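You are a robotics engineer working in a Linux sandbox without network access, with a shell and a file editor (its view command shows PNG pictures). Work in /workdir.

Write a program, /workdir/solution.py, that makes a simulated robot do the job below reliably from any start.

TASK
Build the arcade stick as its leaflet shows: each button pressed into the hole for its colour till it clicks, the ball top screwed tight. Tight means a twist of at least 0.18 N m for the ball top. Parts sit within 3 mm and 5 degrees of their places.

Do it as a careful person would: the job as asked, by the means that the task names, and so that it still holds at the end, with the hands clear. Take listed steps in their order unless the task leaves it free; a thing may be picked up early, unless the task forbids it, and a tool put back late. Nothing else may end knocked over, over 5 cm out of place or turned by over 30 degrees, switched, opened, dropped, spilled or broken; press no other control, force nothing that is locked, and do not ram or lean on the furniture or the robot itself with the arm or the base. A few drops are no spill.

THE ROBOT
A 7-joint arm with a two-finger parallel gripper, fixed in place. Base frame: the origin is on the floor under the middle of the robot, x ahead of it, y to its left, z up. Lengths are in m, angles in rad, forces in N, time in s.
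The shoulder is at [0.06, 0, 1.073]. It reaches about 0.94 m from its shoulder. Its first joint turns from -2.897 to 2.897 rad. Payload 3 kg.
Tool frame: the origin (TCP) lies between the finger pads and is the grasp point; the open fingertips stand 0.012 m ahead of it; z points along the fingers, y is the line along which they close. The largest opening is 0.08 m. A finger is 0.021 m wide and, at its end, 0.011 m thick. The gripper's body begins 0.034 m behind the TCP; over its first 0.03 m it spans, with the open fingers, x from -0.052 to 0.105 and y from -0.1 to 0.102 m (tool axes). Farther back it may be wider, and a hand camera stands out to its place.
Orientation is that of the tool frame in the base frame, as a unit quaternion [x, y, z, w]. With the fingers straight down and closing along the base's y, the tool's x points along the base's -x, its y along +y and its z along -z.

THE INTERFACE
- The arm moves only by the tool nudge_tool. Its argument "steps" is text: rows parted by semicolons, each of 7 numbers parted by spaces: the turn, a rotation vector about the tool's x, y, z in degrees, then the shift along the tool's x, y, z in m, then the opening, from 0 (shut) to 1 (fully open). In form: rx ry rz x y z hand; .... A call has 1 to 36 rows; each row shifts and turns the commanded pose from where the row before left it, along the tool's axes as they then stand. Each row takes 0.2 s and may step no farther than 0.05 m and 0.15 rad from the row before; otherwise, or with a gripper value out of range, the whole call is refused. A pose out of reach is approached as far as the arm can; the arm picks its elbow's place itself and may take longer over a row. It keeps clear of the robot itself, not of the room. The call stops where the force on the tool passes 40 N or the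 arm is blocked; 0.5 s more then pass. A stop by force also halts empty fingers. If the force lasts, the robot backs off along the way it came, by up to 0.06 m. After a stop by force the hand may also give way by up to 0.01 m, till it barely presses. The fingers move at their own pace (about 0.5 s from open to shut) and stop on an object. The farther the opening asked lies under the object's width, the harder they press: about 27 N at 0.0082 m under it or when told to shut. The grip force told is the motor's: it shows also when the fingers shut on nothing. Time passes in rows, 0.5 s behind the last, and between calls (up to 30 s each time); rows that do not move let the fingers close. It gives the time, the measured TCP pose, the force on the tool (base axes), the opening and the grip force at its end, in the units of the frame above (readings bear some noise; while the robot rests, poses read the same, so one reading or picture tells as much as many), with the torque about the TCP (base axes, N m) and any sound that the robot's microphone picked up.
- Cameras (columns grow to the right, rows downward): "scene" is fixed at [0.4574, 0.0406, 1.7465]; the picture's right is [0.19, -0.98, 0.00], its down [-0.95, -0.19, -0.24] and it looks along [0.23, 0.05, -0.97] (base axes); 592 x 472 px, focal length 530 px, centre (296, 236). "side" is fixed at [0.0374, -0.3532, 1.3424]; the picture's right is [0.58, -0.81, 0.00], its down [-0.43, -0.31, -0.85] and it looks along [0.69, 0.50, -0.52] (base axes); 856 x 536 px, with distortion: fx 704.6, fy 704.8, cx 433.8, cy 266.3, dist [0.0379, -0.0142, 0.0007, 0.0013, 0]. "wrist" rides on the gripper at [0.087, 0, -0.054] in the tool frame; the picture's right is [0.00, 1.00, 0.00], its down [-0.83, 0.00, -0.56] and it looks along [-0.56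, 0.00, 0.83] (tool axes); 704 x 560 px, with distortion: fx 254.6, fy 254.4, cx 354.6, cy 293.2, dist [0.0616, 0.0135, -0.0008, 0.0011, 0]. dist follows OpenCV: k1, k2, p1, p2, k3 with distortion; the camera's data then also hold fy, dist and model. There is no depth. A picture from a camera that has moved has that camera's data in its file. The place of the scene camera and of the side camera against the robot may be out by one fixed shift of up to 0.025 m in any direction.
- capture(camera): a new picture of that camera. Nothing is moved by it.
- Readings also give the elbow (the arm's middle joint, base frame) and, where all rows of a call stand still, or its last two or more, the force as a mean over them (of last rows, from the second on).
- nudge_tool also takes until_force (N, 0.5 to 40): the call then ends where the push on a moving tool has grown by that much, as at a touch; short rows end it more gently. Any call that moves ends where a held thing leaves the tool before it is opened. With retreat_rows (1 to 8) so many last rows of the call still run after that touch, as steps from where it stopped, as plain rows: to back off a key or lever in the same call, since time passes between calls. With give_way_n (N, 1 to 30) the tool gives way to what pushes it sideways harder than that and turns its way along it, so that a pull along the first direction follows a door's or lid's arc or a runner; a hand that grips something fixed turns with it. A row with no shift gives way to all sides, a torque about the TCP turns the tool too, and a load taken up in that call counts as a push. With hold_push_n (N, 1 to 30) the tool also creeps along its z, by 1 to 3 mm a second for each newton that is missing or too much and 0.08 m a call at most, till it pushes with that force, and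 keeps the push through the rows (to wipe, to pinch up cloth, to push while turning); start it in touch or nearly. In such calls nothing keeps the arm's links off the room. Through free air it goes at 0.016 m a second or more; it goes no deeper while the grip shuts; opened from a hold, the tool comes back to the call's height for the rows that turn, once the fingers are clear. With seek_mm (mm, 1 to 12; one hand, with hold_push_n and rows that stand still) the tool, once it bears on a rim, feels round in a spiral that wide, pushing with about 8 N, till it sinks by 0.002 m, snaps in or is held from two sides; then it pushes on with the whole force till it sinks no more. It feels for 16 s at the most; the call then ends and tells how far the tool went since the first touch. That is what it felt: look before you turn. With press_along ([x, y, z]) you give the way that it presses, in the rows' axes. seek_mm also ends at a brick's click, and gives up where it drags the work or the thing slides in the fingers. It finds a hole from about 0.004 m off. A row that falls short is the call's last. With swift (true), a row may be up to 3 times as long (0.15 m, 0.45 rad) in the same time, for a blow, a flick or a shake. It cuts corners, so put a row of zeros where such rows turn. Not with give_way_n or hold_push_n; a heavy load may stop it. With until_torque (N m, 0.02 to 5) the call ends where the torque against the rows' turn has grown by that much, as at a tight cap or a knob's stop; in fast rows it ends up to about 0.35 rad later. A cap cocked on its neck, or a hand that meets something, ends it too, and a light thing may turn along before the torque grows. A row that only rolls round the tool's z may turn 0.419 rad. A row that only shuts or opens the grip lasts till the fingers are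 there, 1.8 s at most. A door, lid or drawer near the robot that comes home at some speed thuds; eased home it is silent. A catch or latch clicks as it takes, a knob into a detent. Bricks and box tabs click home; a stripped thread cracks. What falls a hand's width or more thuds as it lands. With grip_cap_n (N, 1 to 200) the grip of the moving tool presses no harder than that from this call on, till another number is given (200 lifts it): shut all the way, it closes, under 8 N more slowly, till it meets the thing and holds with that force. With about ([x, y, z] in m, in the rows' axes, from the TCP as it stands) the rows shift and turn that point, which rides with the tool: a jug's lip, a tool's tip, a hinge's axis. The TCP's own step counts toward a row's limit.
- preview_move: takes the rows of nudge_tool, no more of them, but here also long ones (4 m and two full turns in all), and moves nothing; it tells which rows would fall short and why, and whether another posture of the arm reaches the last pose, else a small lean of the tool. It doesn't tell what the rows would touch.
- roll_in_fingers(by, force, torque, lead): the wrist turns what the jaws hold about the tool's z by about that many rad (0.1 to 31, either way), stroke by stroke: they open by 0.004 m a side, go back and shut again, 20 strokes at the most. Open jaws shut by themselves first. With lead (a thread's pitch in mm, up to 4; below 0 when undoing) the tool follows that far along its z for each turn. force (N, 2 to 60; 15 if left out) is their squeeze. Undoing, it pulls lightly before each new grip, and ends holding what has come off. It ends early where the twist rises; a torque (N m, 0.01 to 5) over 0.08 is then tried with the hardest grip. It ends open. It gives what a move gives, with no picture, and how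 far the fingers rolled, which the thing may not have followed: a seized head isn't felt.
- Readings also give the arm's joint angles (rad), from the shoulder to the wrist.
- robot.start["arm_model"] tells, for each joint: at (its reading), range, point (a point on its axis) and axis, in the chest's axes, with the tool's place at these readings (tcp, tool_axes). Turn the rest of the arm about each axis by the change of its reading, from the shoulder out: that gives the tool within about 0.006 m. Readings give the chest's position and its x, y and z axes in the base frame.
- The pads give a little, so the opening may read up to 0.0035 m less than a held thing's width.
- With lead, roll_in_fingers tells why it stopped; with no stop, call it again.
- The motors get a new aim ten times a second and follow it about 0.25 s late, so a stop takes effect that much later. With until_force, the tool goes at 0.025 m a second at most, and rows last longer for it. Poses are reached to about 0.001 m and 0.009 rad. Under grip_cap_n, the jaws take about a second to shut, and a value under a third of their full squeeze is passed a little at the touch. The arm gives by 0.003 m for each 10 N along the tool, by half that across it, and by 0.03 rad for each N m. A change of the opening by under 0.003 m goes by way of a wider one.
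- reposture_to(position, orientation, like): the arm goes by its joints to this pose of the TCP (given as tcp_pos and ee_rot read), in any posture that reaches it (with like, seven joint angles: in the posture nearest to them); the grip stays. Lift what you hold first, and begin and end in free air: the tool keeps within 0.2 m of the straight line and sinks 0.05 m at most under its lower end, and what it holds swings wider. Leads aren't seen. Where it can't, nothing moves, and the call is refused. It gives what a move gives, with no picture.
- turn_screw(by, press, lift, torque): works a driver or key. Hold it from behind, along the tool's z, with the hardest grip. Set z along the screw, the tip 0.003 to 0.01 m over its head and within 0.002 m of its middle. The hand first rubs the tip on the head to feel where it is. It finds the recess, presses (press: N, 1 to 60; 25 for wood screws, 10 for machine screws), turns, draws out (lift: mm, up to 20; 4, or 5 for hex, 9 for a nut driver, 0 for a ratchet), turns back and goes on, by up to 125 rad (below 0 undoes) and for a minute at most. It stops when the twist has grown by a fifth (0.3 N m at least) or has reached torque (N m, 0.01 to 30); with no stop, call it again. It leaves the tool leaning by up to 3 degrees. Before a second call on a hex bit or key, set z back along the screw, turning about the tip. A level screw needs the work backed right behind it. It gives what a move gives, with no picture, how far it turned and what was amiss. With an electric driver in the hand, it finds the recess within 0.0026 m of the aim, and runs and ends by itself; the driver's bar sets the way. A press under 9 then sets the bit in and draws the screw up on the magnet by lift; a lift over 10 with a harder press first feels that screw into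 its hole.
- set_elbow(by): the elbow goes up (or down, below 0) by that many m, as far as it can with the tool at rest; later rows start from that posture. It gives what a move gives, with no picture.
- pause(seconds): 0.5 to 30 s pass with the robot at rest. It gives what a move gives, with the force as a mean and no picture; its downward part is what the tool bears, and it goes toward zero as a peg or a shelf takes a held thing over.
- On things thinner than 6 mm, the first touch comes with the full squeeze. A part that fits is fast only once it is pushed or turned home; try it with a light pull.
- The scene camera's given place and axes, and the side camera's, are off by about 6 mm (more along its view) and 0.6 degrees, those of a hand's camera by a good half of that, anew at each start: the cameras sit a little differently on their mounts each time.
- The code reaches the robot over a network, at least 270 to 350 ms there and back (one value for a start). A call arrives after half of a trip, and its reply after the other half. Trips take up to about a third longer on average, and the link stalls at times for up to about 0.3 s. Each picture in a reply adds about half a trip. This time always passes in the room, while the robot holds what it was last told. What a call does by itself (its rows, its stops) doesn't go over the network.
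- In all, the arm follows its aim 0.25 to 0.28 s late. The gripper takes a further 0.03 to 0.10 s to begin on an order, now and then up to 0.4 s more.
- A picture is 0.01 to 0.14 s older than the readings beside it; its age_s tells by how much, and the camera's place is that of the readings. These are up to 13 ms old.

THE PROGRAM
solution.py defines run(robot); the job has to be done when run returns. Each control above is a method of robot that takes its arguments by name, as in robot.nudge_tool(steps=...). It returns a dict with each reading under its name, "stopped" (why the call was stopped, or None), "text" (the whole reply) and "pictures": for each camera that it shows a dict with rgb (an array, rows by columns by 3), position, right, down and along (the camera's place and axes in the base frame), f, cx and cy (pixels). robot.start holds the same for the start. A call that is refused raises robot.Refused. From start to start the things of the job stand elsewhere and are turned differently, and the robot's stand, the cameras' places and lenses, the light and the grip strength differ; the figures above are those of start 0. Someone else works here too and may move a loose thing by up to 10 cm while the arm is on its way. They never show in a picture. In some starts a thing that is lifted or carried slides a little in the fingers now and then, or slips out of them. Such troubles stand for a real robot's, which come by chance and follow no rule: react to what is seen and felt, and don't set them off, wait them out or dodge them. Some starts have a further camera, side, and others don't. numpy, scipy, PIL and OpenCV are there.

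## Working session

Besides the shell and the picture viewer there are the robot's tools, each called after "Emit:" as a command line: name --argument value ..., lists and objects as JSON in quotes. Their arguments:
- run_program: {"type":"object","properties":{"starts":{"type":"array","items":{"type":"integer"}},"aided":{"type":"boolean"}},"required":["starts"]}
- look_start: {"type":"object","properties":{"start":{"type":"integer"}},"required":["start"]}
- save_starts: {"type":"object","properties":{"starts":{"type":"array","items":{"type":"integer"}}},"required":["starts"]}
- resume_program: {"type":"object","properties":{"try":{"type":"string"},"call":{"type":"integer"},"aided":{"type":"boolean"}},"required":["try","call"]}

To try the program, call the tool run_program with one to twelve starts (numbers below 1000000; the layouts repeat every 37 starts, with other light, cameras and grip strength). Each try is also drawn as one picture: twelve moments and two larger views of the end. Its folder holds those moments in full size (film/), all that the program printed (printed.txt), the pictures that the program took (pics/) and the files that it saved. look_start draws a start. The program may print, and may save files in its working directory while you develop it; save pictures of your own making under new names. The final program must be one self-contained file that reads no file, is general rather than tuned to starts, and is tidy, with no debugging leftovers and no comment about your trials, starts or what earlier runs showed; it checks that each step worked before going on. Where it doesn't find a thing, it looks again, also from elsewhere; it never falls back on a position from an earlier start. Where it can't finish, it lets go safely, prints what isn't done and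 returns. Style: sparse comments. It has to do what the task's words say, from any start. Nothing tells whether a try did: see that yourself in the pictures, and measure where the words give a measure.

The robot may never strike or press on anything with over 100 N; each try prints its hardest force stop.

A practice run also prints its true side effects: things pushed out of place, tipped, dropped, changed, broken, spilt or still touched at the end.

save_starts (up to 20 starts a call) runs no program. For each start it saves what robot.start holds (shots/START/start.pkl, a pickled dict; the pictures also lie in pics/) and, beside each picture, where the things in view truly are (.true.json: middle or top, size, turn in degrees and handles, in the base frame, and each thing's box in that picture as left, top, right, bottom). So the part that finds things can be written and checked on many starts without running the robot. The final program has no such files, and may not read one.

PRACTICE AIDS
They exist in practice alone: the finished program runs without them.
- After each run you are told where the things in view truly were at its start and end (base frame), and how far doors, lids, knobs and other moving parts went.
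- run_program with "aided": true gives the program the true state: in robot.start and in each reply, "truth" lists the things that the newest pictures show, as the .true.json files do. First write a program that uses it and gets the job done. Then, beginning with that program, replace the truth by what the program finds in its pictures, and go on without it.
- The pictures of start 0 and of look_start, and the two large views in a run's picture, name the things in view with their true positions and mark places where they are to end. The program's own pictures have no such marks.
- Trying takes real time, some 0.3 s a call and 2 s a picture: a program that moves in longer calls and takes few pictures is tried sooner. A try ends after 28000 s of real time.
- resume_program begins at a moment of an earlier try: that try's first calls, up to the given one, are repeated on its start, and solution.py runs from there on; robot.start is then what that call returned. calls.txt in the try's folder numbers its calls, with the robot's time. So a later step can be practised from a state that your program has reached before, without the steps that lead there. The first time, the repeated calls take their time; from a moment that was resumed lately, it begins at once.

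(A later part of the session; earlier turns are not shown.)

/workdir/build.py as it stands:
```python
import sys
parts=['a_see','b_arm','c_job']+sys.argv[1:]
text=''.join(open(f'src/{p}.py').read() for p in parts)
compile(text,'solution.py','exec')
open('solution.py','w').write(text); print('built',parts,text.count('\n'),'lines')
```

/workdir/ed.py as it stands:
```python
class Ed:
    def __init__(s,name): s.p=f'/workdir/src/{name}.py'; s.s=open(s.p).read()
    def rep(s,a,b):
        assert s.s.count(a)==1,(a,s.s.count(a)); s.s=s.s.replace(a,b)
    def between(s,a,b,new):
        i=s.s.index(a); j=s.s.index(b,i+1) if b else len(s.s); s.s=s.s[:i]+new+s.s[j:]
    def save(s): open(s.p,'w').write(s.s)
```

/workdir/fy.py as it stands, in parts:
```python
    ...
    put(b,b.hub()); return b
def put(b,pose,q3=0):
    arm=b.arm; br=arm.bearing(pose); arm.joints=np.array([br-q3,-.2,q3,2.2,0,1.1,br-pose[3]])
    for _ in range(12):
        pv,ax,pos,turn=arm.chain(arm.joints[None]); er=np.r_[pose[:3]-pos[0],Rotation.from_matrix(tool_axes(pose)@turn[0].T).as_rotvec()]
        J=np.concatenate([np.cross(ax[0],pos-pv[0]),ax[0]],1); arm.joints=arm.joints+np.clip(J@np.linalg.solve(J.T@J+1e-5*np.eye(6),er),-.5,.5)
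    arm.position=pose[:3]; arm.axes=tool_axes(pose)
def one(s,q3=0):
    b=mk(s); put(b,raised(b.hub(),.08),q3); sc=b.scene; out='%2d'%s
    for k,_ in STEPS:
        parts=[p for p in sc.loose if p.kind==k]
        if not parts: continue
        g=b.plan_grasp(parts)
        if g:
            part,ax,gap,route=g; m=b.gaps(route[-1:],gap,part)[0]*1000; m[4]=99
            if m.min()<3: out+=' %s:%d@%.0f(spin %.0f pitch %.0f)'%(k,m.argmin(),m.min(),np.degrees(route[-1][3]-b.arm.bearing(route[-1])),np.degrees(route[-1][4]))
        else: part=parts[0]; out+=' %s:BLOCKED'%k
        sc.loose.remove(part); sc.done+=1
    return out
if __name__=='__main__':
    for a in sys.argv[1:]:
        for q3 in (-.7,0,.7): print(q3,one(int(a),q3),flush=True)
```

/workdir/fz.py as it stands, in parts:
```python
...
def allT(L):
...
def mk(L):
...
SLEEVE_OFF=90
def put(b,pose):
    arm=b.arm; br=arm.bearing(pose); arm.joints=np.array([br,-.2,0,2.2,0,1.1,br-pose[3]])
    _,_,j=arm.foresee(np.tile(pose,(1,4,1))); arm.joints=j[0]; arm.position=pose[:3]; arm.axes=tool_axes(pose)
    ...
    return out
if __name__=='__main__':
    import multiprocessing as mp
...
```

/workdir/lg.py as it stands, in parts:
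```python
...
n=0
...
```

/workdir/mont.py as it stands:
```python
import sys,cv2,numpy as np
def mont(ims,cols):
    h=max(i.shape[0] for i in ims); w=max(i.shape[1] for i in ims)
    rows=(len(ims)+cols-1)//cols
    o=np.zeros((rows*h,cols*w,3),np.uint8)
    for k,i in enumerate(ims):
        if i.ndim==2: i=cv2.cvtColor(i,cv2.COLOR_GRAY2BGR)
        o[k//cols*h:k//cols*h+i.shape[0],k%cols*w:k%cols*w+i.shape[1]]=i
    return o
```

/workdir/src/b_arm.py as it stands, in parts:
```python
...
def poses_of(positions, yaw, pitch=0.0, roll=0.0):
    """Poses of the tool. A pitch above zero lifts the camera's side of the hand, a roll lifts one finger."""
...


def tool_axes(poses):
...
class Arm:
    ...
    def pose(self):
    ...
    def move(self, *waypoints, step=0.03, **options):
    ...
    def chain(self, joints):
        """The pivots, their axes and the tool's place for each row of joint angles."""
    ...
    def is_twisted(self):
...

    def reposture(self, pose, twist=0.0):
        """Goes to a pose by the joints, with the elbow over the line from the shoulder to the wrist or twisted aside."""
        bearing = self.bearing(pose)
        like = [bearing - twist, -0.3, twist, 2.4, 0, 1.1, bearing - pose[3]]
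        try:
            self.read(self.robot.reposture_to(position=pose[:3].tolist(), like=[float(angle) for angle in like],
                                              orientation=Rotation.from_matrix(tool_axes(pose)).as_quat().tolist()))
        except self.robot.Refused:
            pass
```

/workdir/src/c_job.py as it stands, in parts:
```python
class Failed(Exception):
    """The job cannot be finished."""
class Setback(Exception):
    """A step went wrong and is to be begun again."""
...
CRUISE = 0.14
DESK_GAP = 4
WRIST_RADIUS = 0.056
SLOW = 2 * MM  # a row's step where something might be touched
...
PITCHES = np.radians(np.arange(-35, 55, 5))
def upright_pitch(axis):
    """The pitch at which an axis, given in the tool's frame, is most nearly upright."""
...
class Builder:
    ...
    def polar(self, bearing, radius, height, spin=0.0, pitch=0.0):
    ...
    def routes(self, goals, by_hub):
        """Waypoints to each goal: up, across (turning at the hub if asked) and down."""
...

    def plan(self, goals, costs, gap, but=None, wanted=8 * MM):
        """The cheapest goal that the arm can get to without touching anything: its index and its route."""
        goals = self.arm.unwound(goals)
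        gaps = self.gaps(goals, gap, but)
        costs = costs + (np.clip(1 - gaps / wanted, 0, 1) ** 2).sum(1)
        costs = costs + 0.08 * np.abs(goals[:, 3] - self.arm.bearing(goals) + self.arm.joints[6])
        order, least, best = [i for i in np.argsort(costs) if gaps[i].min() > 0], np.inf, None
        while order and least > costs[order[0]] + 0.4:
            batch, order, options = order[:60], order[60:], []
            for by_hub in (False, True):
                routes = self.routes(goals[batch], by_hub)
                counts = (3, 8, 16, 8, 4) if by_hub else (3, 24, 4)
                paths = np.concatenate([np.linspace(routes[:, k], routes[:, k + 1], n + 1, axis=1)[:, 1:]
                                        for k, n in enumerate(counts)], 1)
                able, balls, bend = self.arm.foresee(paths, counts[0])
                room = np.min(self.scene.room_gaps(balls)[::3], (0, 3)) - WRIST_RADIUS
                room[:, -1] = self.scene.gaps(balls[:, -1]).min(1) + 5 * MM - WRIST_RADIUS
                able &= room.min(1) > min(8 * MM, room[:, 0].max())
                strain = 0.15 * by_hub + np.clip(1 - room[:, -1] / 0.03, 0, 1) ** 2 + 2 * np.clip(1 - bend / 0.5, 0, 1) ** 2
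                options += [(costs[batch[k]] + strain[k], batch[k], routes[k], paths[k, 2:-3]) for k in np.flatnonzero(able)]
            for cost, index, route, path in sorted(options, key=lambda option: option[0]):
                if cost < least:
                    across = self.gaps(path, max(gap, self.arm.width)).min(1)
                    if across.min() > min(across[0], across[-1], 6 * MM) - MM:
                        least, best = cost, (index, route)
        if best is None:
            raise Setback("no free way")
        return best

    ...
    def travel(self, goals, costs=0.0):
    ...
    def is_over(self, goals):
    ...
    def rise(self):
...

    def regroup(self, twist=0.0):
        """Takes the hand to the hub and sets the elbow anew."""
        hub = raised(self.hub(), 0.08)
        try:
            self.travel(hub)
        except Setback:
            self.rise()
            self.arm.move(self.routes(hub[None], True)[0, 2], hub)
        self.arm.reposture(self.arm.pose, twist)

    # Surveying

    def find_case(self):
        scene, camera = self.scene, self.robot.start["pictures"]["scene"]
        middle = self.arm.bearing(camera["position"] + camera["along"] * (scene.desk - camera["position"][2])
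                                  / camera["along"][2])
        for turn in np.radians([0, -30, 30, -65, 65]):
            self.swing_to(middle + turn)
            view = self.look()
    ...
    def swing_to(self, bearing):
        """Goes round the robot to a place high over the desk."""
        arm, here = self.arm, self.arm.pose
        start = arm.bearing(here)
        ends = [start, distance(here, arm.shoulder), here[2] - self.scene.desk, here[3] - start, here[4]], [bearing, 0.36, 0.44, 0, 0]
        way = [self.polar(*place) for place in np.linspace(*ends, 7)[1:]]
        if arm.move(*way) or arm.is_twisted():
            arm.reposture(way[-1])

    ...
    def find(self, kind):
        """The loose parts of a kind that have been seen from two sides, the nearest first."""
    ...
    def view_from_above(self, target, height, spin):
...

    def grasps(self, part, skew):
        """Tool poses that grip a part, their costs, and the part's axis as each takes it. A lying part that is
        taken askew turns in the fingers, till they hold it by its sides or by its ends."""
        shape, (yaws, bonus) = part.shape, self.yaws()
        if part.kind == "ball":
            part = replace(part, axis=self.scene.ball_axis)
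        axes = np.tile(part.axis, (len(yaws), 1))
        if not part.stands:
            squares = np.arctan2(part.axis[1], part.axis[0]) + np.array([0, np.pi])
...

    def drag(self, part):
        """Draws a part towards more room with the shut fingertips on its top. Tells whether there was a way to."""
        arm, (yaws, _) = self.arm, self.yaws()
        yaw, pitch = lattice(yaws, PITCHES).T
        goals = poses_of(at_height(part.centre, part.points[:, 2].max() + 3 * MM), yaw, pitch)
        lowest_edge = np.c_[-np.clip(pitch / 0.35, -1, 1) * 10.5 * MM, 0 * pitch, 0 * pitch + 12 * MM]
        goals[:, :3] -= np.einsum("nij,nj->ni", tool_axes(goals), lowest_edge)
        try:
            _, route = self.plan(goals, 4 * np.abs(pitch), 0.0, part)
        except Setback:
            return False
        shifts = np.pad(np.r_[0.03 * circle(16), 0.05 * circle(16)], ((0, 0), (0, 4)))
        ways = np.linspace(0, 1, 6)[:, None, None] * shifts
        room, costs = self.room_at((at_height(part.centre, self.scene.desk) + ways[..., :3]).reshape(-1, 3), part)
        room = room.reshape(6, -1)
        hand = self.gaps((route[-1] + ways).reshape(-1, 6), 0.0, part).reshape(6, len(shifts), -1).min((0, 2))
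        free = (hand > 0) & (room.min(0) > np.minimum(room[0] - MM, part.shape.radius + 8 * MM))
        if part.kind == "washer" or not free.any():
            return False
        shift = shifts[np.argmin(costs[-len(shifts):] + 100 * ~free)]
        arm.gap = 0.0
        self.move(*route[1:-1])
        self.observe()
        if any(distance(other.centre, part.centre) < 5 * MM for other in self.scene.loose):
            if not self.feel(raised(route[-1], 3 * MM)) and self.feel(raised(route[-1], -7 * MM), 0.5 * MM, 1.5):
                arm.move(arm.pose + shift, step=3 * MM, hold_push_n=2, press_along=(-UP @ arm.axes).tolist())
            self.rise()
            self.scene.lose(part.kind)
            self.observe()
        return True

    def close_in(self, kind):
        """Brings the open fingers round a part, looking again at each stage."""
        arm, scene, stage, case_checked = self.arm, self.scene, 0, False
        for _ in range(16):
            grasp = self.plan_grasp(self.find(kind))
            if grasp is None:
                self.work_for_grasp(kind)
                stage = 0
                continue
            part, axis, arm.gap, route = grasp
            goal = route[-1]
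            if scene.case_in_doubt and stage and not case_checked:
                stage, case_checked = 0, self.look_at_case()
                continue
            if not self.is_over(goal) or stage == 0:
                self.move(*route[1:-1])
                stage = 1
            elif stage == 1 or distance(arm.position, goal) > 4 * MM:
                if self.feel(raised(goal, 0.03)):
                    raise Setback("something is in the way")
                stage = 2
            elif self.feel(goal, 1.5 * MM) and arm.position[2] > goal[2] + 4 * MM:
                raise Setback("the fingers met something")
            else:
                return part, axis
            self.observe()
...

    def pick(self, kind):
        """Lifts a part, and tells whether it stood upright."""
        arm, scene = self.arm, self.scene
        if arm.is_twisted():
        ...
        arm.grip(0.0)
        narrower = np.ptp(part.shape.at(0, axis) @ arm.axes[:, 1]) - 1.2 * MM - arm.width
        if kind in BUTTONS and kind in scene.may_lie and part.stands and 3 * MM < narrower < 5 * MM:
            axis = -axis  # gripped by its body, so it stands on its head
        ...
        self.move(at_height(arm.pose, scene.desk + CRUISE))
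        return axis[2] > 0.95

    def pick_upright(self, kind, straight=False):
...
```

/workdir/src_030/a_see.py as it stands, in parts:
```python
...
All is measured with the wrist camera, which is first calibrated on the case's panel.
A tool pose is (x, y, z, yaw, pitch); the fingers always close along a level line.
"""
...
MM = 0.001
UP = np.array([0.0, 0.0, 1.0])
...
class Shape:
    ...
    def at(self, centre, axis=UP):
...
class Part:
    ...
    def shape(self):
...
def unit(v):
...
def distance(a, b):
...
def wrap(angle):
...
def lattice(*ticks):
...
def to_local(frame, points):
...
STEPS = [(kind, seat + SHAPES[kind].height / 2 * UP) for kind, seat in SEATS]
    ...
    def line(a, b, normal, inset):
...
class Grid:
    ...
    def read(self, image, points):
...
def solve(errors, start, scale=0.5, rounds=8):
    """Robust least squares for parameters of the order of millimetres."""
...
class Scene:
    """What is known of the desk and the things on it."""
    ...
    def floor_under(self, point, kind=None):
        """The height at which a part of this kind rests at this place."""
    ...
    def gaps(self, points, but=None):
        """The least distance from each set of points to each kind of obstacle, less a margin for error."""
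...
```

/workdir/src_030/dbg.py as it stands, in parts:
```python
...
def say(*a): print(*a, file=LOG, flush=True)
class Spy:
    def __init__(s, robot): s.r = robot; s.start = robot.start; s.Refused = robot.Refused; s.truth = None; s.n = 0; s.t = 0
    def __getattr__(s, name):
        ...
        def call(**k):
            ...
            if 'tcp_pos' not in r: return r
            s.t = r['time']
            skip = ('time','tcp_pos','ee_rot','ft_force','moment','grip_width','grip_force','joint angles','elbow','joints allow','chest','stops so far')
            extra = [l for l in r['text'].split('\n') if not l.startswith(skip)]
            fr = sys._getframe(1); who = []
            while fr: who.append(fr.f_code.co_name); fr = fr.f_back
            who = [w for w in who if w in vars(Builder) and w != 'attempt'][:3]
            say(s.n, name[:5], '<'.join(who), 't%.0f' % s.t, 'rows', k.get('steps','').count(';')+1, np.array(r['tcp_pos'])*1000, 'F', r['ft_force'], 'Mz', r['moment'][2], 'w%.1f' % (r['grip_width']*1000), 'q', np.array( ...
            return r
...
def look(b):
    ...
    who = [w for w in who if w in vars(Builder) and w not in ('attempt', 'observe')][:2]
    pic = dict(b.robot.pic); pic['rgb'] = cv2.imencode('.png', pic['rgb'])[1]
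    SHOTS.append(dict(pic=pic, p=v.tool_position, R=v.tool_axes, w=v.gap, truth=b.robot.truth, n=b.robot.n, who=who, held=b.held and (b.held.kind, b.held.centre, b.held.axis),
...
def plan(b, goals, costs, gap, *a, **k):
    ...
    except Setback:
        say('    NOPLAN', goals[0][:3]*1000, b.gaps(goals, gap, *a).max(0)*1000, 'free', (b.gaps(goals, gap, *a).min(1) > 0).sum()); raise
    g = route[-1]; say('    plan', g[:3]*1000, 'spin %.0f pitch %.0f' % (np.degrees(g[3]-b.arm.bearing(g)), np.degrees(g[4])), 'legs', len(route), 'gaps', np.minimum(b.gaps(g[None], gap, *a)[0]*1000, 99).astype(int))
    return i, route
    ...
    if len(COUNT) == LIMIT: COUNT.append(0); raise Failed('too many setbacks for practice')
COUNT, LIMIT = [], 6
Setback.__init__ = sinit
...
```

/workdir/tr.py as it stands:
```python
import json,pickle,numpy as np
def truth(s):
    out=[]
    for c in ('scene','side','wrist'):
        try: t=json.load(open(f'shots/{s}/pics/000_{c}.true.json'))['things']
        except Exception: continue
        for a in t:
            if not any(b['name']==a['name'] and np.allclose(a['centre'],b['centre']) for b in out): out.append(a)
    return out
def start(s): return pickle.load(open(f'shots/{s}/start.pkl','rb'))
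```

```bash
cd /workdir && python - <<'E'
from ed import Ed
e=Ed('a_see')
e.rep("A tool pose is (x, y, z, yaw, pitch); the fingers always close along a level line.","A tool pose is (x, y, z, yaw, pitch, roll); at zero roll the fingers close along a level line.")
e.save()
e=Ed('b_arm')
e.between("    def reposture(self, pose, twist=0.0):","        try:\n            self.read(self.robot.reposture_to",'''    def reposture(self, pose, twist):
        """Goes to a pose by the joints, with the upper arm twisted about itself as asked."""
        bearing = self.bearing(pose)
        like = [bearing - twist, self.joints[1], twist, self.joints[3], 0, 1.1, bearing - pose[3]]
''')
e.rep('''        except self.robot.Refused:
            pass''','''        except self.robot.Refused:
            pass

    def set_twist(self, twist):
        """Raises the elbow first: an upright upper arm twists without swinging the rest about."""
        if self.is_twisted():
            self.read(self.robot.set_elbow(by=0.3))
        self.reposture(self.pose, twist)''')
e.save()
e=Ed('c_job')
e.rep("DESK_GAP = 4\n","ROOM_GAPS, DESK_GAP = slice(4), 4  # columns of Scene.gaps\nUPRIGHT_REACH = 0.54  # where the upper arm stands upright\n")
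e.rep("def plan(self, goals, costs, gap, but=None, wanted=8 * MM):","def plan(self, goals, costs, gap, but=None, wanted=8 * MM, margin_cut=0.0):")
e.rep('''        gaps = self.gaps(goals, gap, but)
        costs = costs +''','''        gaps = self.gaps(goals, gap, but)
        gaps[:, ROOM_GAPS] += margin_cut
        costs = costs +''')
e.between("    def regroup(self, twist=0.0):","    # Surveying",'''    def regroup(self, twist=0.0):
        """Takes the hand into the open and sets the elbow anew."""
        perch = self.polar(self.arm.bearing(self.scene.case), UPRIGHT_REACH, 0.3)
        try:
            self.travel(perch)
        except Setback:
            self.rise()
            self.arm.move(self.routes(perch[None], True)[0, 2], perch)
        self.arm.set_twist(twist)

''')
e.rep('''        if arm.move(*way) or arm.is_twisted():
            arm.reposture(way[-1])''','''        if arm.move(*way):
            arm.reposture(way[-1], arm.joints[2])
        if arm.is_twisted():
            arm.move(self.polar(bearing, UPRIGHT_REACH, 0.4))
            arm.set_twist(0.0)
            arm.move(way[-1])''')
e.between("    def grasps(self, part, skew):","    def drag(self, part):",'''    def grasps(self, part, skew, gap, rolls):
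        """Tool poses that grip a part, their costs, and the part's axis as each takes it. A lying part that is
        taken askew turns in the fingers, till they hold it by its sides or by its ends."""
        shape, (yaws, bonus) = part.shape, self.yaws()
        if part.kind == "ball":
            part = replace(part, axis=self.scene.ball_axis)
        axes = np.tile(part.axis, (len(yaws), 1))
        if not part.stands:
            squares = np.arctan2(part.axis[1], part.axis[0]) + np.array([0, np.pi])
            skews = np.array([skew, skew, -skew, -skew])
            turned = Rotation.from_rotvec(np.outer(wrap(4 * skews) / 4, UP)).apply(part.axis)
            any_way = slice(None if part.kind == "ball" or part.axis[2] < -0.9 else 0)
            yaws, bonus = np.r_[np.tile(squares, 2) + skews, yaws[any_way]], np.r_[np.zeros(4), bonus[any_way]]
            axes = np.r_[turned, axes[any_way]]
        ends = [1, -1] if part.kind == "sleeve" and not part.stands else [1]
        which, pitch, roll, end = lattice(np.arange(len(yaws)), PITCHES, rolls, ends).T
        which = which.astype(int)
        poses, axes = poses_of(part.centre, yaws[which], pitch, roll), end[:, None] * axes[which]
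        costs = bonus[which] - 0.3 * self.is_over(poses) + 3 * np.abs(roll)
        if part.stands:
            poses[:, 2] += shape.grip_height - shape.height / 2 - 0.015 * np.abs(roll)
        elif part.kind != "ball" and not skew:
            poses[:, :3] += axes * 6.5 * MM
        fingertips = np.abs(tool_axes(poses)[:, 2]) @ [10.5 * MM, gap / 2 + 11 * MM, 12 * MM]
        poses[:, 2] = np.maximum(poses[:, 2], self.scene.floor_under(part.centre) + fingertips + 2.5 * MM)
        if part.stands or skew:
            return poses, costs + 1.2 * np.abs(pitch) + 1.5 * (part.kind == "ball") * (np.abs(pitch) > 0.03), axes
        held = np.einsum("ni,nij->nj", axes, tool_axes(poses))
        righted = poses_of(part.centre, yaws[which], np.clip(upright_pitch(held), PITCHES[1], PITCHES[-2]))
        lean = np.arccos(np.clip((tool_axes(righted)[:, 2] * held).sum(1), -1, 1))
        return poses, costs + 0.3 * np.abs(pitch) + 3 * lean, axes

    def plan_grasp(self, parts):
        """The first of the parts that can be got at, its axis as it is taken, the opening and the route.
        In a tight corner the part is taken off its middle, and the hand may roll."""
        leeways = [(11 * MM, False), (7 * MM, False), (7 * MM, True)]
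        for skew, (slack, cornered), part in product(np.radians([0, 90, 15, 75, 30, 60]), leeways, parts):
            if skew and (part.stands or part.kind == "ball"):
                continue
            gap = 2 * part.shape.radius * np.cos(skew) + part.shape.height * np.sin(skew) + slack
            may_roll = cornered and part.stands and part.kind != "washer"
            goals, costs, axes = self.grasps(part, skew, gap, np.radians([0, -10, 10, -20, 20] if may_roll else [0]))
            if cornered and part.stands:
                goals[:, :2] += 5 * MM * np.sign(goals[:, 4:5].round(3)) * np.c_[np.cos(goals[:, 3]), np.sin(goals[:, 3])]
            try:
                index, route = self.plan(goals, costs, gap, part, margin_cut=3 * MM * cornered)
            except Setback:
                continue
            return part, axes[index], gap, route
        return None

    def work_for_grasp(self, kind):
        """Where there is no grasp: looks again, tries other postures, and at last makes room."""
        scene = self.scene
        self.view_from_above(self.find(kind)[0].centre, 0.2, 0.0)
        for twist in (-0.7, 0.7, 0.0):
            if self.plan_grasp(self.find(kind)):
                return
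            self.regroup(twist)
        parts = self.find(kind)
        if self.plan_grasp(parts):
            return
        loose, scene.loose = scene.loose, parts[:1]
        crowded, scene.loose = self.plan_grasp(parts[:1]), loose
        near = sorted(loose, key=lambda other: distance(other.centre, parts[0].centre))[:4 if crowded else 1]
        if not any(self.drag(part) for part in near if part.confirmed):
            raise Setback("the part is out of reach")

''')
e.rep("_, route = self.plan(goals, 4 * np.abs(pitch), 0.0, part)","_, route = self.plan(goals, 4 * np.abs(pitch), 0.0, part, margin_cut=2 * MM)")
e.rep("free = (hand > 0) &","free = (hand > -2 * MM) &")
e.rep("step=3 * MM, hold_push_n=2,","step=1.5 * MM, hold_push_n=3,")
e.rep('''        arm, scene, stage, case_checked = self.arm, self.scene, 0, False
        for _ in range(16):
            grasp = self.plan_grasp(self.find(kind))
            if grasp is None:
                self.work_for_grasp(kind)
                stage = 0
                continue''','''        arm, scene, stage, case_checked, efforts = self.arm, self.scene, 0, False, 0
        for _ in range(16):
            grasp = self.plan_grasp(self.find(kind))
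            if grasp is None:
                if efforts == 4:
                    raise Setback("the part is out of reach")
                self.work_for_grasp(kind)
                stage, efforts = 0, efforts + 1
                continue''')
e.rep('"""Lifts a part, and tells whether it stood upright."""','"""Lifts a part, and tells whether it is held upright and by its middle."""')
e.rep('''        narrower = np.ptp(part.shape.at(0, axis) @ arm.axes[:, 1]) - 1.2 * MM - arm.width
''','''        awkward = abs(arm.pose[5]) > 0.08 or (part.stands and distance(part.centre, arm.position) > 4 * MM)
        if part.stands and kind != "ball":
            axis = unit(axis - (axis @ arm.axes[:, 1]) * arm.axes[:, 1])
        narrower = np.ptp(part.shape.at(0, axis) @ arm.axes[:, 1]) - 1.2 * MM - arm.width
''')
e.rep("        return axis[2] > 0.95\n","        return axis[2] > 0.95 and not awkward\n")
e.save()
e=Ed('dbg')
e.rep("            s.t = r['time']\n","            s.t = r['time']\n            if s.t > TMAX[0]: TMAX[0] += 500; raise Failed('too long for practice')\n            if 'leant on' in r['text'] and s.leant < 2: s.leant += 1; print('LEANT@%d' % s.n, [l for l in r['text'].split('\\n') if 'leant' in l])\n")
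e.rep("s.n = 0; s.t = 0","s.n = 0; s.t = 0; s.leant = 0")
e.rep("COUNT, LIMIT = [], 6","COUNT, LIMIT, TMAX = [], 5, [2300]")
e.rep("'q', np.array(r['joint angles'])","'q', '[%s]' % ' '.join('%.2f' % v for v in r['joint angles'])")
e.rep("'spin %.0f pitch %.0f' % (np.degrees(g[3]-b.arm.bearing(g)), np.degrees(g[4]))","'spin %.0f pitch %.0f' % (np.degrees(g[3]-b.arm.bearing(g)), np.degrees(g[4])) + ' roll %.0f' % np.degrees(g[5]) * bool(g[5])")
e.rep("say('    NOPLAN', goals[0][:3]*1000, b.gaps(goals, gap, *a).max(0)*1000, 'free', (b.gaps(goals, gap, *a).min(1) > 0).sum()); raise","say('    NOPLAN', goals[0][:3]*1000, len(goals)); raise")
e.rep("cv2.imencode('.png', pic['rgb'])[1]","cv2.imencode('.jpg', pic['rgb'], [cv2.IMWRITE_JPEG_QUALITY, 98, cv2.IMWRITE_JPEG_SAMPLING_FACTOR, cv2.IMWRITE_JPEG_SAMPLING_FACTOR_444])[1]")
e.rep("'joints allow','chest','stops so far')","'joints allow','chest','stops so far','hardest press')")
e.save()
E
grep -n "def stands" -A4 src/a_see.py; grep -n "def distance" -A3 src/a_see.py; grep -n "def at(" -A8 src/a_see.py; python -c "import cv2; print(cv2.__version__, cv2.IMWRITE_JPEG_SAMPLING_FACTOR_444)"
python - <<'E'
import re
s=open('/workdir/fz.py').read()
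a=s.index('def put(b,pose):'); b=s.index("if __name__")
s=s[:a]+'''def put(b,pose,q3=0):
    arm=b.arm; br=arm.bearing(pose); arm.joints=np.array([br-q3,-.2,q3,2.2,0,1.1,br-pose[3]])
    for _ in range(12):
        pv,ax,pos,turn=arm.chain(arm.joints[None]); er=np.r_[pose[:3]-pos[0],Rotation.from_matrix(tool_axes(pose)@turn[0].T).as_rotvec()]
        J=np.concatenate([np.cross(ax[0],pos-pv[0]),ax[0]],1); arm.joints=arm.joints+np.clip(J@np.linalg.solve(J.T@J+1e-5*np.eye(6),er),-.5,.5)
    arm.position=pose[:3]; arm.axes=tool_axes(pose)
def one(L):
    b=mk(L)
    if b is None: return '%d no ref'%L
    sc=b.scene; out='%2d nb%d'%(L,b.nb); sc.walls=sc.walls[0],sc.walls[1]+.005; t=time.time()
    for k,_ in STEPS:
        parts=[p for p in sc.loose if p.kind==k]
        if not parts: continue
        for q3 in (0,-.7,.7):
            put(b,b.polar(b.arm.bearing(sc.case),.54,.3),q3); g=b.plan_grasp(parts)
            if g: break
        if g:
            part,ax,gap,route=g; m=b.gaps(route[-1:],gap,part)[0]*1000; m[4]=99; r=route[-1]
            off=distance(r,part.centre)>.004 and part.stands
            if m.min()<2 or q3 or off or r[5]: out+=' | %s:%d@%.0f s%.0f p%.0f r%.0f %s%s'%(k,m.argmin(),m.min(),np.degrees(r[3]-b.arm.bearing(r)),np.degrees(r[4]),np.degrees(r[5]),'OFF'*int(off),' q3 %.1f'%q3 if q3 else '')
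        else: part=parts[0]; out+=' | %s:BLOCKED'%k
        sc.loose.remove(part); sc.done+=1
    return out+' (%.0fs)'%(time.time()-t)
'''+s[b:]
open('/workdir/fz.py','w').write(s)
E
OMP_NUM_THREADS=1 OPENBLAS_NUM_THREADS=1 timeout 560 python fz.py
```

```text
76:    def stands(self):
77-        return self.axis[2] > 0.95
78-
79-    @property
80-    def points(self):
88:def distance(a, b):
89-    return float(np.linalg.norm(a[:2] - b[:2]))
90-
91-
--
318:    def distance_to(self, mask):
319-        return np.minimum(depth_inside(~mask) - depth_inside(mask), 1000) * self.step
320-
321-    def search(self, image, pattern, half, turns, reach=np.inf):
55:    def at(self, centre, axis=UP):
56-        mirror = axis + UP * np.copysign(1, axis[2])
57-        return centre + self.points @ (2 * np.outer(mirror, mirror) / (mirror @ mirror) - np.eye(3)) * np.sign(mirror[2])
58-
59-
60-@dataclass(eq=False)
61-class Part:
62-    kind: str
63-    centre: np.ndarray
4.12.0 1118481
0 no ref
1 no ref
 2 nb8 (14s)
 3 nb8 (13s)
4 no ref
 5 nb8 (16s)
 6 nb8 | yellow:5@1 s179 p35 r0  | orange:0@0 s26 p-35 r0  (16s)
7 no ref
 8 nb8 (15s)
 9 nb8 (15s)
10 nb8 (16s)
11 no ref
12 no ref
13 nb8 (14s)
14 no ref
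15 no ref
16 no ref
17 nb8 (18s)
18 nb8 | start:3@2 s45 p-30 r0  (17s)
19 nb8 (18s)
20 nb8 (17s)
21 nb8 (15s)
22 nb8 (17s)
23 nb8 (13s)
24 nb8 (15s)
25 nb8 (16s)
26 nb8 (14s)
27 no ref
28 nb8 (17s)
29 nb8 (17s)
30 no ref
31 nb8 | yellow:0@-3 s38 p-35 r0 OFF (19s)
32 nb8 (15s)
33 nb8 (14s)
34 nb8 (14s)
35 nb8 | sleeve:BLOCKED (19s)
36 nb8 (15s)
```

```bash
cd /workdir && python - <<'E'
from fz import *
import collections
loc=collections.defaultdict(list)
for L in range(37):
    b=mk(L); T=allT(L)
    names=[a['name'] for a in T if not any(k in a['name'] for k in ('button','sleeve','washer','ball top','case','peg'))]
    if b is None: print(L,names); continue
    for a in T:
        if a['name'] in names: loc[a['name']].append(to_local(b.frame,np.array(a['centre']))[:2]*1000)
for k,v in loc.items(): print(k,len(v),np.median(v,0),np.ptp(v,axis=0))
E
python lg.py 31 36 46 | cut -c1-170
```

```text
0 []
1 []
4 []
7 []
11 []
12 []
14 []
15 ['leaflet']
16 []
27 []
30 []
memory stick 34 [548.  19.] [ 0.7 50.9]
thumb nut 33 [425.  20.] [ 1.4 72.4]
glue stick 6 [775.  65.] [0. 0.]
leaflet 3 [884.6 361.9] [24.  17.6]
graphics card 4 [671. -79.] [0.7 1.1]
36 LOOK #16 ['view_from_above', 'find'] cpu51
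 case False [332.8 299.1 793.9] [0.8 0.1] 
 plan [ 19.6 581.9 766.8] spin 41 pitch -20 legs 4 gaps [ 9 99 99 99 10 12 99 99 99 64]
37 close_in t128 rows 7 [ 19.3 583.1 880.5] F [0.4, 0.4, -1.3] Mz -0.02 w38.1 
38 LOOK #17 ['close_in', 'pick'] cpu56
 case False [332.8 299.1 793.9] [0.8 0.1] | near start [ 19.6 581.9 753.3] err[ 0.6 -1.1 0.3] tilt0
 plan [ 19.6 581.9 766.8] spin 41 pitch -20 legs 4 gaps [ 9 99 99 99 10 12 99 99 99 64]
39 feel<close_in t140 rows 36 [ 19.5 582.4 813.7] F [-0.2, 0.8, -0.6] Mz 0.0 w38.1 
40 feel<close_in t143 rows 11 [ 18.9 581.8 796.6] F [0.2, -0.7, 0.1] Mz 0.01 w38.1 
41 LOOK #18 ['close_in', 'pick'] cpu59
 case False [332.8 299.1 793.9] [0.8 0.1] | near start [ 19.6 581.9 753.3] err[57.6 65.9 0.3] tilt0
 plan [ 19.6 581.9 766.8] spin 41 pitch -20 legs 4 gaps [ 9 99 99 99 10 12 99 99 99 64]
42 feel<close_in t152 rows 23 [ 19.3 583.6 766.9] F [0.7, -0.2, 0.1] Mz -0.01 w38.1 
43 pick<pick_upright<bring t154 rows 2 [ 19.3 583.6 766.9] F [0.1, 0.6, -0.7] Mz 0.01 w0.0 
44 pick<pick_upright<bring t155 rows 2 [ 19.2 583.6 766.9] F [-0.1, 0.5, -0.4] Mz 0.01 w38.0 
!!!! SETBACK the fingers missed the part
45 rise<recover t158 rows 10 [ 19.4 583. 880.1] F [-0.4, -0.3, 0.2] Mz 0.0 w38.0 
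46 LOOK #19 ['recover', 'fit'] cpu63
 case False [332.8 299.1 793.9] [0.8 0.1] 
 plan [ 343. 310.3 1020.3] spin 0 pitch 0 legs 4 gaps [99 99 99 99 99 99 99 99 99 99]
```

```bash
cd /workdir && sed -n '/    def update(self/,/    def shows_in_place/p' src/a_see.py | head -120; python rp.py 31 17,18 2>&1 | tail -5
```

```text
    def update(self, view, held=None):
        """Takes in a picture; tells whether the case could be measured in it."""
        case_seen = self.locate_case(view, held)
        self.locate_stand(view)
        self.hide_known(view, held)
        found = self.detect(view)
        for ball in [part for part in found if part.kind == "ball"]:
            self.follow_ball(view, ball)
        for old in self.loose:
            new = next((part for part in found if distance(part.centre, old.centre) < 18 * MM), None)
            if new is not None:
                found[found.index(new)] = self.merge(view, old, new)
            elif self.count_loose(old.kind) and not self.is_gone(view, old):
                found.append(old)
        self.loose = found
        return case_seen

    def lose(self, kind):
        """Notes that a part may have fallen any way up."""
        if kind == "ball":
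            self.ball_axis, self.ball_evidence = UP, 0.33
        elif kind != "washer":
            self.may_lie.add(kind)

    def follow_ball(self, view, ball):
        evidence, axis = ball_hole(view, ball, [part for part in self.loose if part.kind != "ball"])
        if evidence > self.ball_evidence:
            self.ball_axis, self.ball_evidence = axis, evidence

    def merge(self, view, old, new):
        """What to believe of two sightings at nearly one place."""
        old.blur += 0.1 * MM
        if old.kind == new.kind and old.stands == new.stands and distance(old.centre, new.centre) < old.blur + new.blur:
            confirmed, sharper = old.confirmed or old.sight @ new.sight < 0.975, min(old, new, key=lambda part: part.blur)
            sharper.sight, sharper.picture, sharper.confirmed = old.sight, old.picture, confirmed
            return sharper
        still_fits = self.agreement(view, old) > new.match - 0.2
        return old if old.confirmed and old.blur < new.blur and still_fits else new

    def is_gone(self, view, part):
        if self.shown(view, part) < 0.7 or view.scale(part.centre) * part.shape.radius < 4:
            return False
        piece = view.around(part.points, 2)
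        return piece.mask(part.shape.colour)[piece.cover([part.points])].mean() < 0.15

    def gather(self, view):
        """Adds what a picture shows of the desk's top to the evidence for the map."""
        if self.grid is None:
            self.grid = Grid(self.case, self.desk, 0.72, 4 * MM)
            self.votes = np.zeros((5, *self.grid.points.shape[:2]))
        points = self.grid.points
        sight = view.sample(~(view.hand | view.cover(self.case_solids(), 2)), points) > 0.9
        sight &= unit(view.position - points)[..., 2] > 0.35
        glare = (np.linalg.norm(view.chroma - 0.6 * WOOD, axis=2) < 0.08) & (view.light > view.level)
        masks = view.wood, view.wood | glare, view.neutral & (view.light > 0.4 * view.level), ~view.neutral & ~view.wood
        self.votes += [sight * view.sample(mask, points) for mask in masks] + [sight]
        self.hide_known(view)
        self.sightings += self.detect(view, among_clutter=True)

    def map_desk(self, shoulder):
        """Finds the desk's edges and sorts what else stands on it by how high it may be."""
        grid, (wood, bare, pale, tinted, seen) = self.grid, self.votes
        top = large_patches(opened(wood > 0.6 * seen, 3), 0.01 / grid.step ** 2)
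        rim = grid.points[top & (depth_inside(top) < 1.5) & (depth_inside(seen > 0) > 3)][:, :2]
        if len(rim) < 100:
            return False
        reach = rim @ circle(1440).T
        along = circle(1440)[np.exp((reach - reach.max(0)) / (3 * MM)).sum(0).argmax()]
        normals = np.array([along, -along, along[::-1] * [1, -1], along[::-1] * [-1, 1]])
        limits = np.sort(grid.points[top][:, :2] @ normals.T, 0)[-20]
        front = np.argmax(normals @ shoulder[:2] - limits)
        closed = np.arange(4) != front
        self.walls = normals[closed], limits[closed] + 15 * MM  # a wall may stand at any edge but the front
        self.off_desk = (grid.points[..., :2] @ normals.T - limits).max(-1)

        other = (self.off_desk < -12 * MM) & (seen > 0) & (bare < 0.6)
        other &= box_distance(to_local(self.case, grid.points), CASE_HALF) > 12 * MM
        for part in self.sightings:
            if sum(p.kind == part.kind and distance(p.centre, part.centre) < 7 * MM for p in self.sightings) > 1:
                other &= np.linalg.norm(grid.points[..., :2] - part.centre[:2], axis=-1) > part.shape.radius + 18 * MM
        mat, sheet = (grid.distance_to(large_patches(opened(other & (votes > 0.6 * seen), 1), 0.012 / grid.step ** 2))
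                      for votes in (tinted, pale))
        sheet = filled(sheet < 12 * MM, np.inf) & other & (mat > 0.08)
        mat = grid.distance_to(filled(mat < 8 * MM, np.inf)) + 8 * MM
        self.map_sheets(opened(sheet, 2), -normals[front])
        self.to_mat, self.to_tall = mat, grid.distance_to(opened(other & (mat > 0) & (self.to_sheet > 0), 2))
        return True

    def map_sheets(self, cells, ahead):
        """A leaflet leans back from its front edge, over all the desk behind it."""
        depth, across = np.moveaxis(self.grid.points[..., :2] @ np.array([ahead, ahead[::-1] * [1, -1]]).T, -1, 0)
        lane = ((across - across.min()) / self.grid.step).astype(int)
        edge = np.full(lane.max() + 1, 9.0)
        np.minimum.at(edge, lane[cells], depth[cells])
        self.to_sheet = self.grid.distance_to(depth >= edge[lane])
        lanes = np.arange(len(edge)) * self.grid.step
        self.past_sheet_edge = depth - (edge + 0.25 * np.abs(lanes[:, None] - lanes)).min(1)[lane]

    def clutter_gaps(self, points):
        """Distances from points to the mat, to tall clutter and to the leaning leaflets."""
        height = points[..., 2] - self.desk
        mat, tall, sheet, past = (self.grid.read(image, points)
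                                  for image in (self.to_mat, self.to_tall, self.to_sheet, self.past_sheet_edge))
        return [prism(mat, height - 0.04), prism(tall, height - 0.17),
                np.maximum(prism(sheet, height - 0.28), 0.43 * height - 0.9 * past)]

    def room_gaps(self, points):
        """Distances from points to the walls and the clutter."""
        if self.walls is None:
            return [np.ones(points.shape[:-1])]
        normals, limits = self.walls
        return [(limits - points[..., :2] @ normals.T).min(-1), *self.clutter_gaps(points)]

    def gaps(self, points, but=None):
        """The least distance from each set of points to each kind of obstacle, less a margin for error."""
        def post(base, radius, top):
            return prism(np.linalg.norm(points[..., :2] - base[:2], axis=-1) - radius, z - top)

        def parts(some):
            return np.min([np.ones(z.shape)] + [post(p.centre, np.linalg.norm((p.points - p.centre)[:, :2], axis=1).max(),
```

View /workdir/v/a.png

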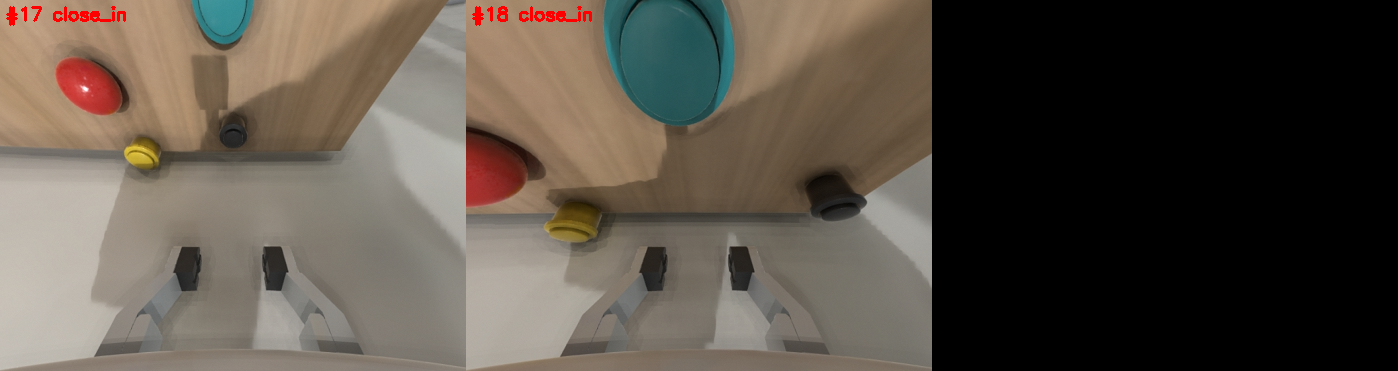

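```bash
cd /workdir && cat rp.py; sed -n '/    def shown(self/,/^$/p;/    def mask(self/,/^$/p' src/a_see.py
```

```text
"""replay helper: rp.load(start or dir) -> shots; rp.view(shot) -> (scene, view)"""
import sys,glob,pickle,os
from mont import *
ns={}
for p in ('a_see','b_arm'): exec(compile(open(f'/workdir/src/{p}.py').read(),p,'exec'),ns)
globals().update({k:v for k,v in ns.items() if not k.startswith('__')})
np.set_printoptions(suppress=True,precision=1,linewidth=200)
def rdir(s): return os.path.dirname(sorted(glob.glob(f'/workdir/runs/*_start{s}/shots.pkl'))[-1]) if str(s).isdigit() else s
def load(s):
    S=pickle.load(open(rdir(s)+'/shots.pkl','rb'))
    for c in S: c['dir']=rdir(s); c['who']=c['who'] or ['exp']
    return S
def rgb(c): return cv2.imdecode(c['pic']['rgb'],1)
def view(c,state=None,mp=True):
    sc=Scene()
    for k,v in (state or c['state']).items(): setattr(sc,k,v)
    if 'placed' in (state or c['state']): sc.done=len(sc.placed)
    if '013_start41' in c['dir'] and sc.case is not None: sc.case=sc.case+[0,0,.0014,0]; sc.desk=sc.case[2]-CASE_HEIGHT
    if mp and os.path.exists(c['dir']+'/map.pkl') and c['who'][0] not in ('find_case','calibrate','survey'):
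        m=pickle.load(open(c['dir']+'/map.pkl','rb'))
        for k in ('to_mat','to_tall','to_sheet','past_sheet_edge','off_desk','walls'): setattr(sc,k,m.get(k,-m['to_sheet']))
        sc.grid=Grid(m['corner']+.72,sc.desk,.72,4*MM)
    pic=dict(c['pic']); pic['rgb']=rgb(c)
    return sc,sc.prepare(View(pic,c['p'],c['R'],c['w']))
def held(c):
    if not c['held']: return None
    k,ce,ax=c['held']; return Part(k,c['p']+c['R']@ce,c['R']@ax)
def draw(im,v,pts,col=(0,255,0),s=1,off=(0,0)):
    h=cv2.convexHull(np.round(((v.project(pts)+.5-off)*s-.5)*8).astype(np.int32)); cv2.polylines(im,[h],True,col,1,cv2.LINE_AA,3)
if __name__=='__main__':
    S=load(sys.argv[1]); idx=[int(i) for i in sys.argv[2].split(',')]
    x0,y0,x1,y1=map(int,sys.argv[3].split(',')) if len(sys.argv)>3 else (0,0,704,560)
    cols=int(sys.argv[4]) if len(sys.argv)>4 else 3
    W=min(1400//cols,900); ims=[]
    for i in idx:
        im=cv2.resize(rgb(S[i])[y0:y1,x0:x1,::-1],None,fx=W/(x1-x0),fy=W/(x1-x0),interpolation=cv2.INTER_CUBIC)
        cv2.putText(im,'#%d %s'%(i,S[i]['who'][0]),(5,20),0,.6,(0,0,255),2); ims.append(im)
    cv2.imwrite('v/a.png',mont(ims,cols))
    def mask(self, colour):
        light, hidden = self.light / self.level, self.hidden
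        if colour in COLOURS:
            return np.all([self.chroma @ (i, j) > k for i, j, k in COLOURS[colour]], 0) & (light > 0.13) & ~hidden
        cold = self.warmth < 0.095 * self.level if colour == "black" else self.chroma @ unit(WOOD) < 0.17
        coloured = opened(self.mask("teal") | self.mask("purple"), 2)
        return cold & (light < 0.62) & (depth_inside(~coloured) > 3) & ~hidden

    def shown(self, view, part):
        """The share of a part's place that a picture shows."""
        piece = view.around(part.points, 2)
        inside = piece.cover([part.points]) & ~piece.hidden
        return inside.sum() / max(cv2.contourArea(cv2.convexHull(view.project(part.points).astype(np.float32))), 1)
```

```bash
cd /workdir && python build.py dbg && python -m pyflakes solution.py 2>/dev/null | head
```

```text
built ['a_see', 'b_arm', 'c_job', 'dbg'] 1809 lines
```

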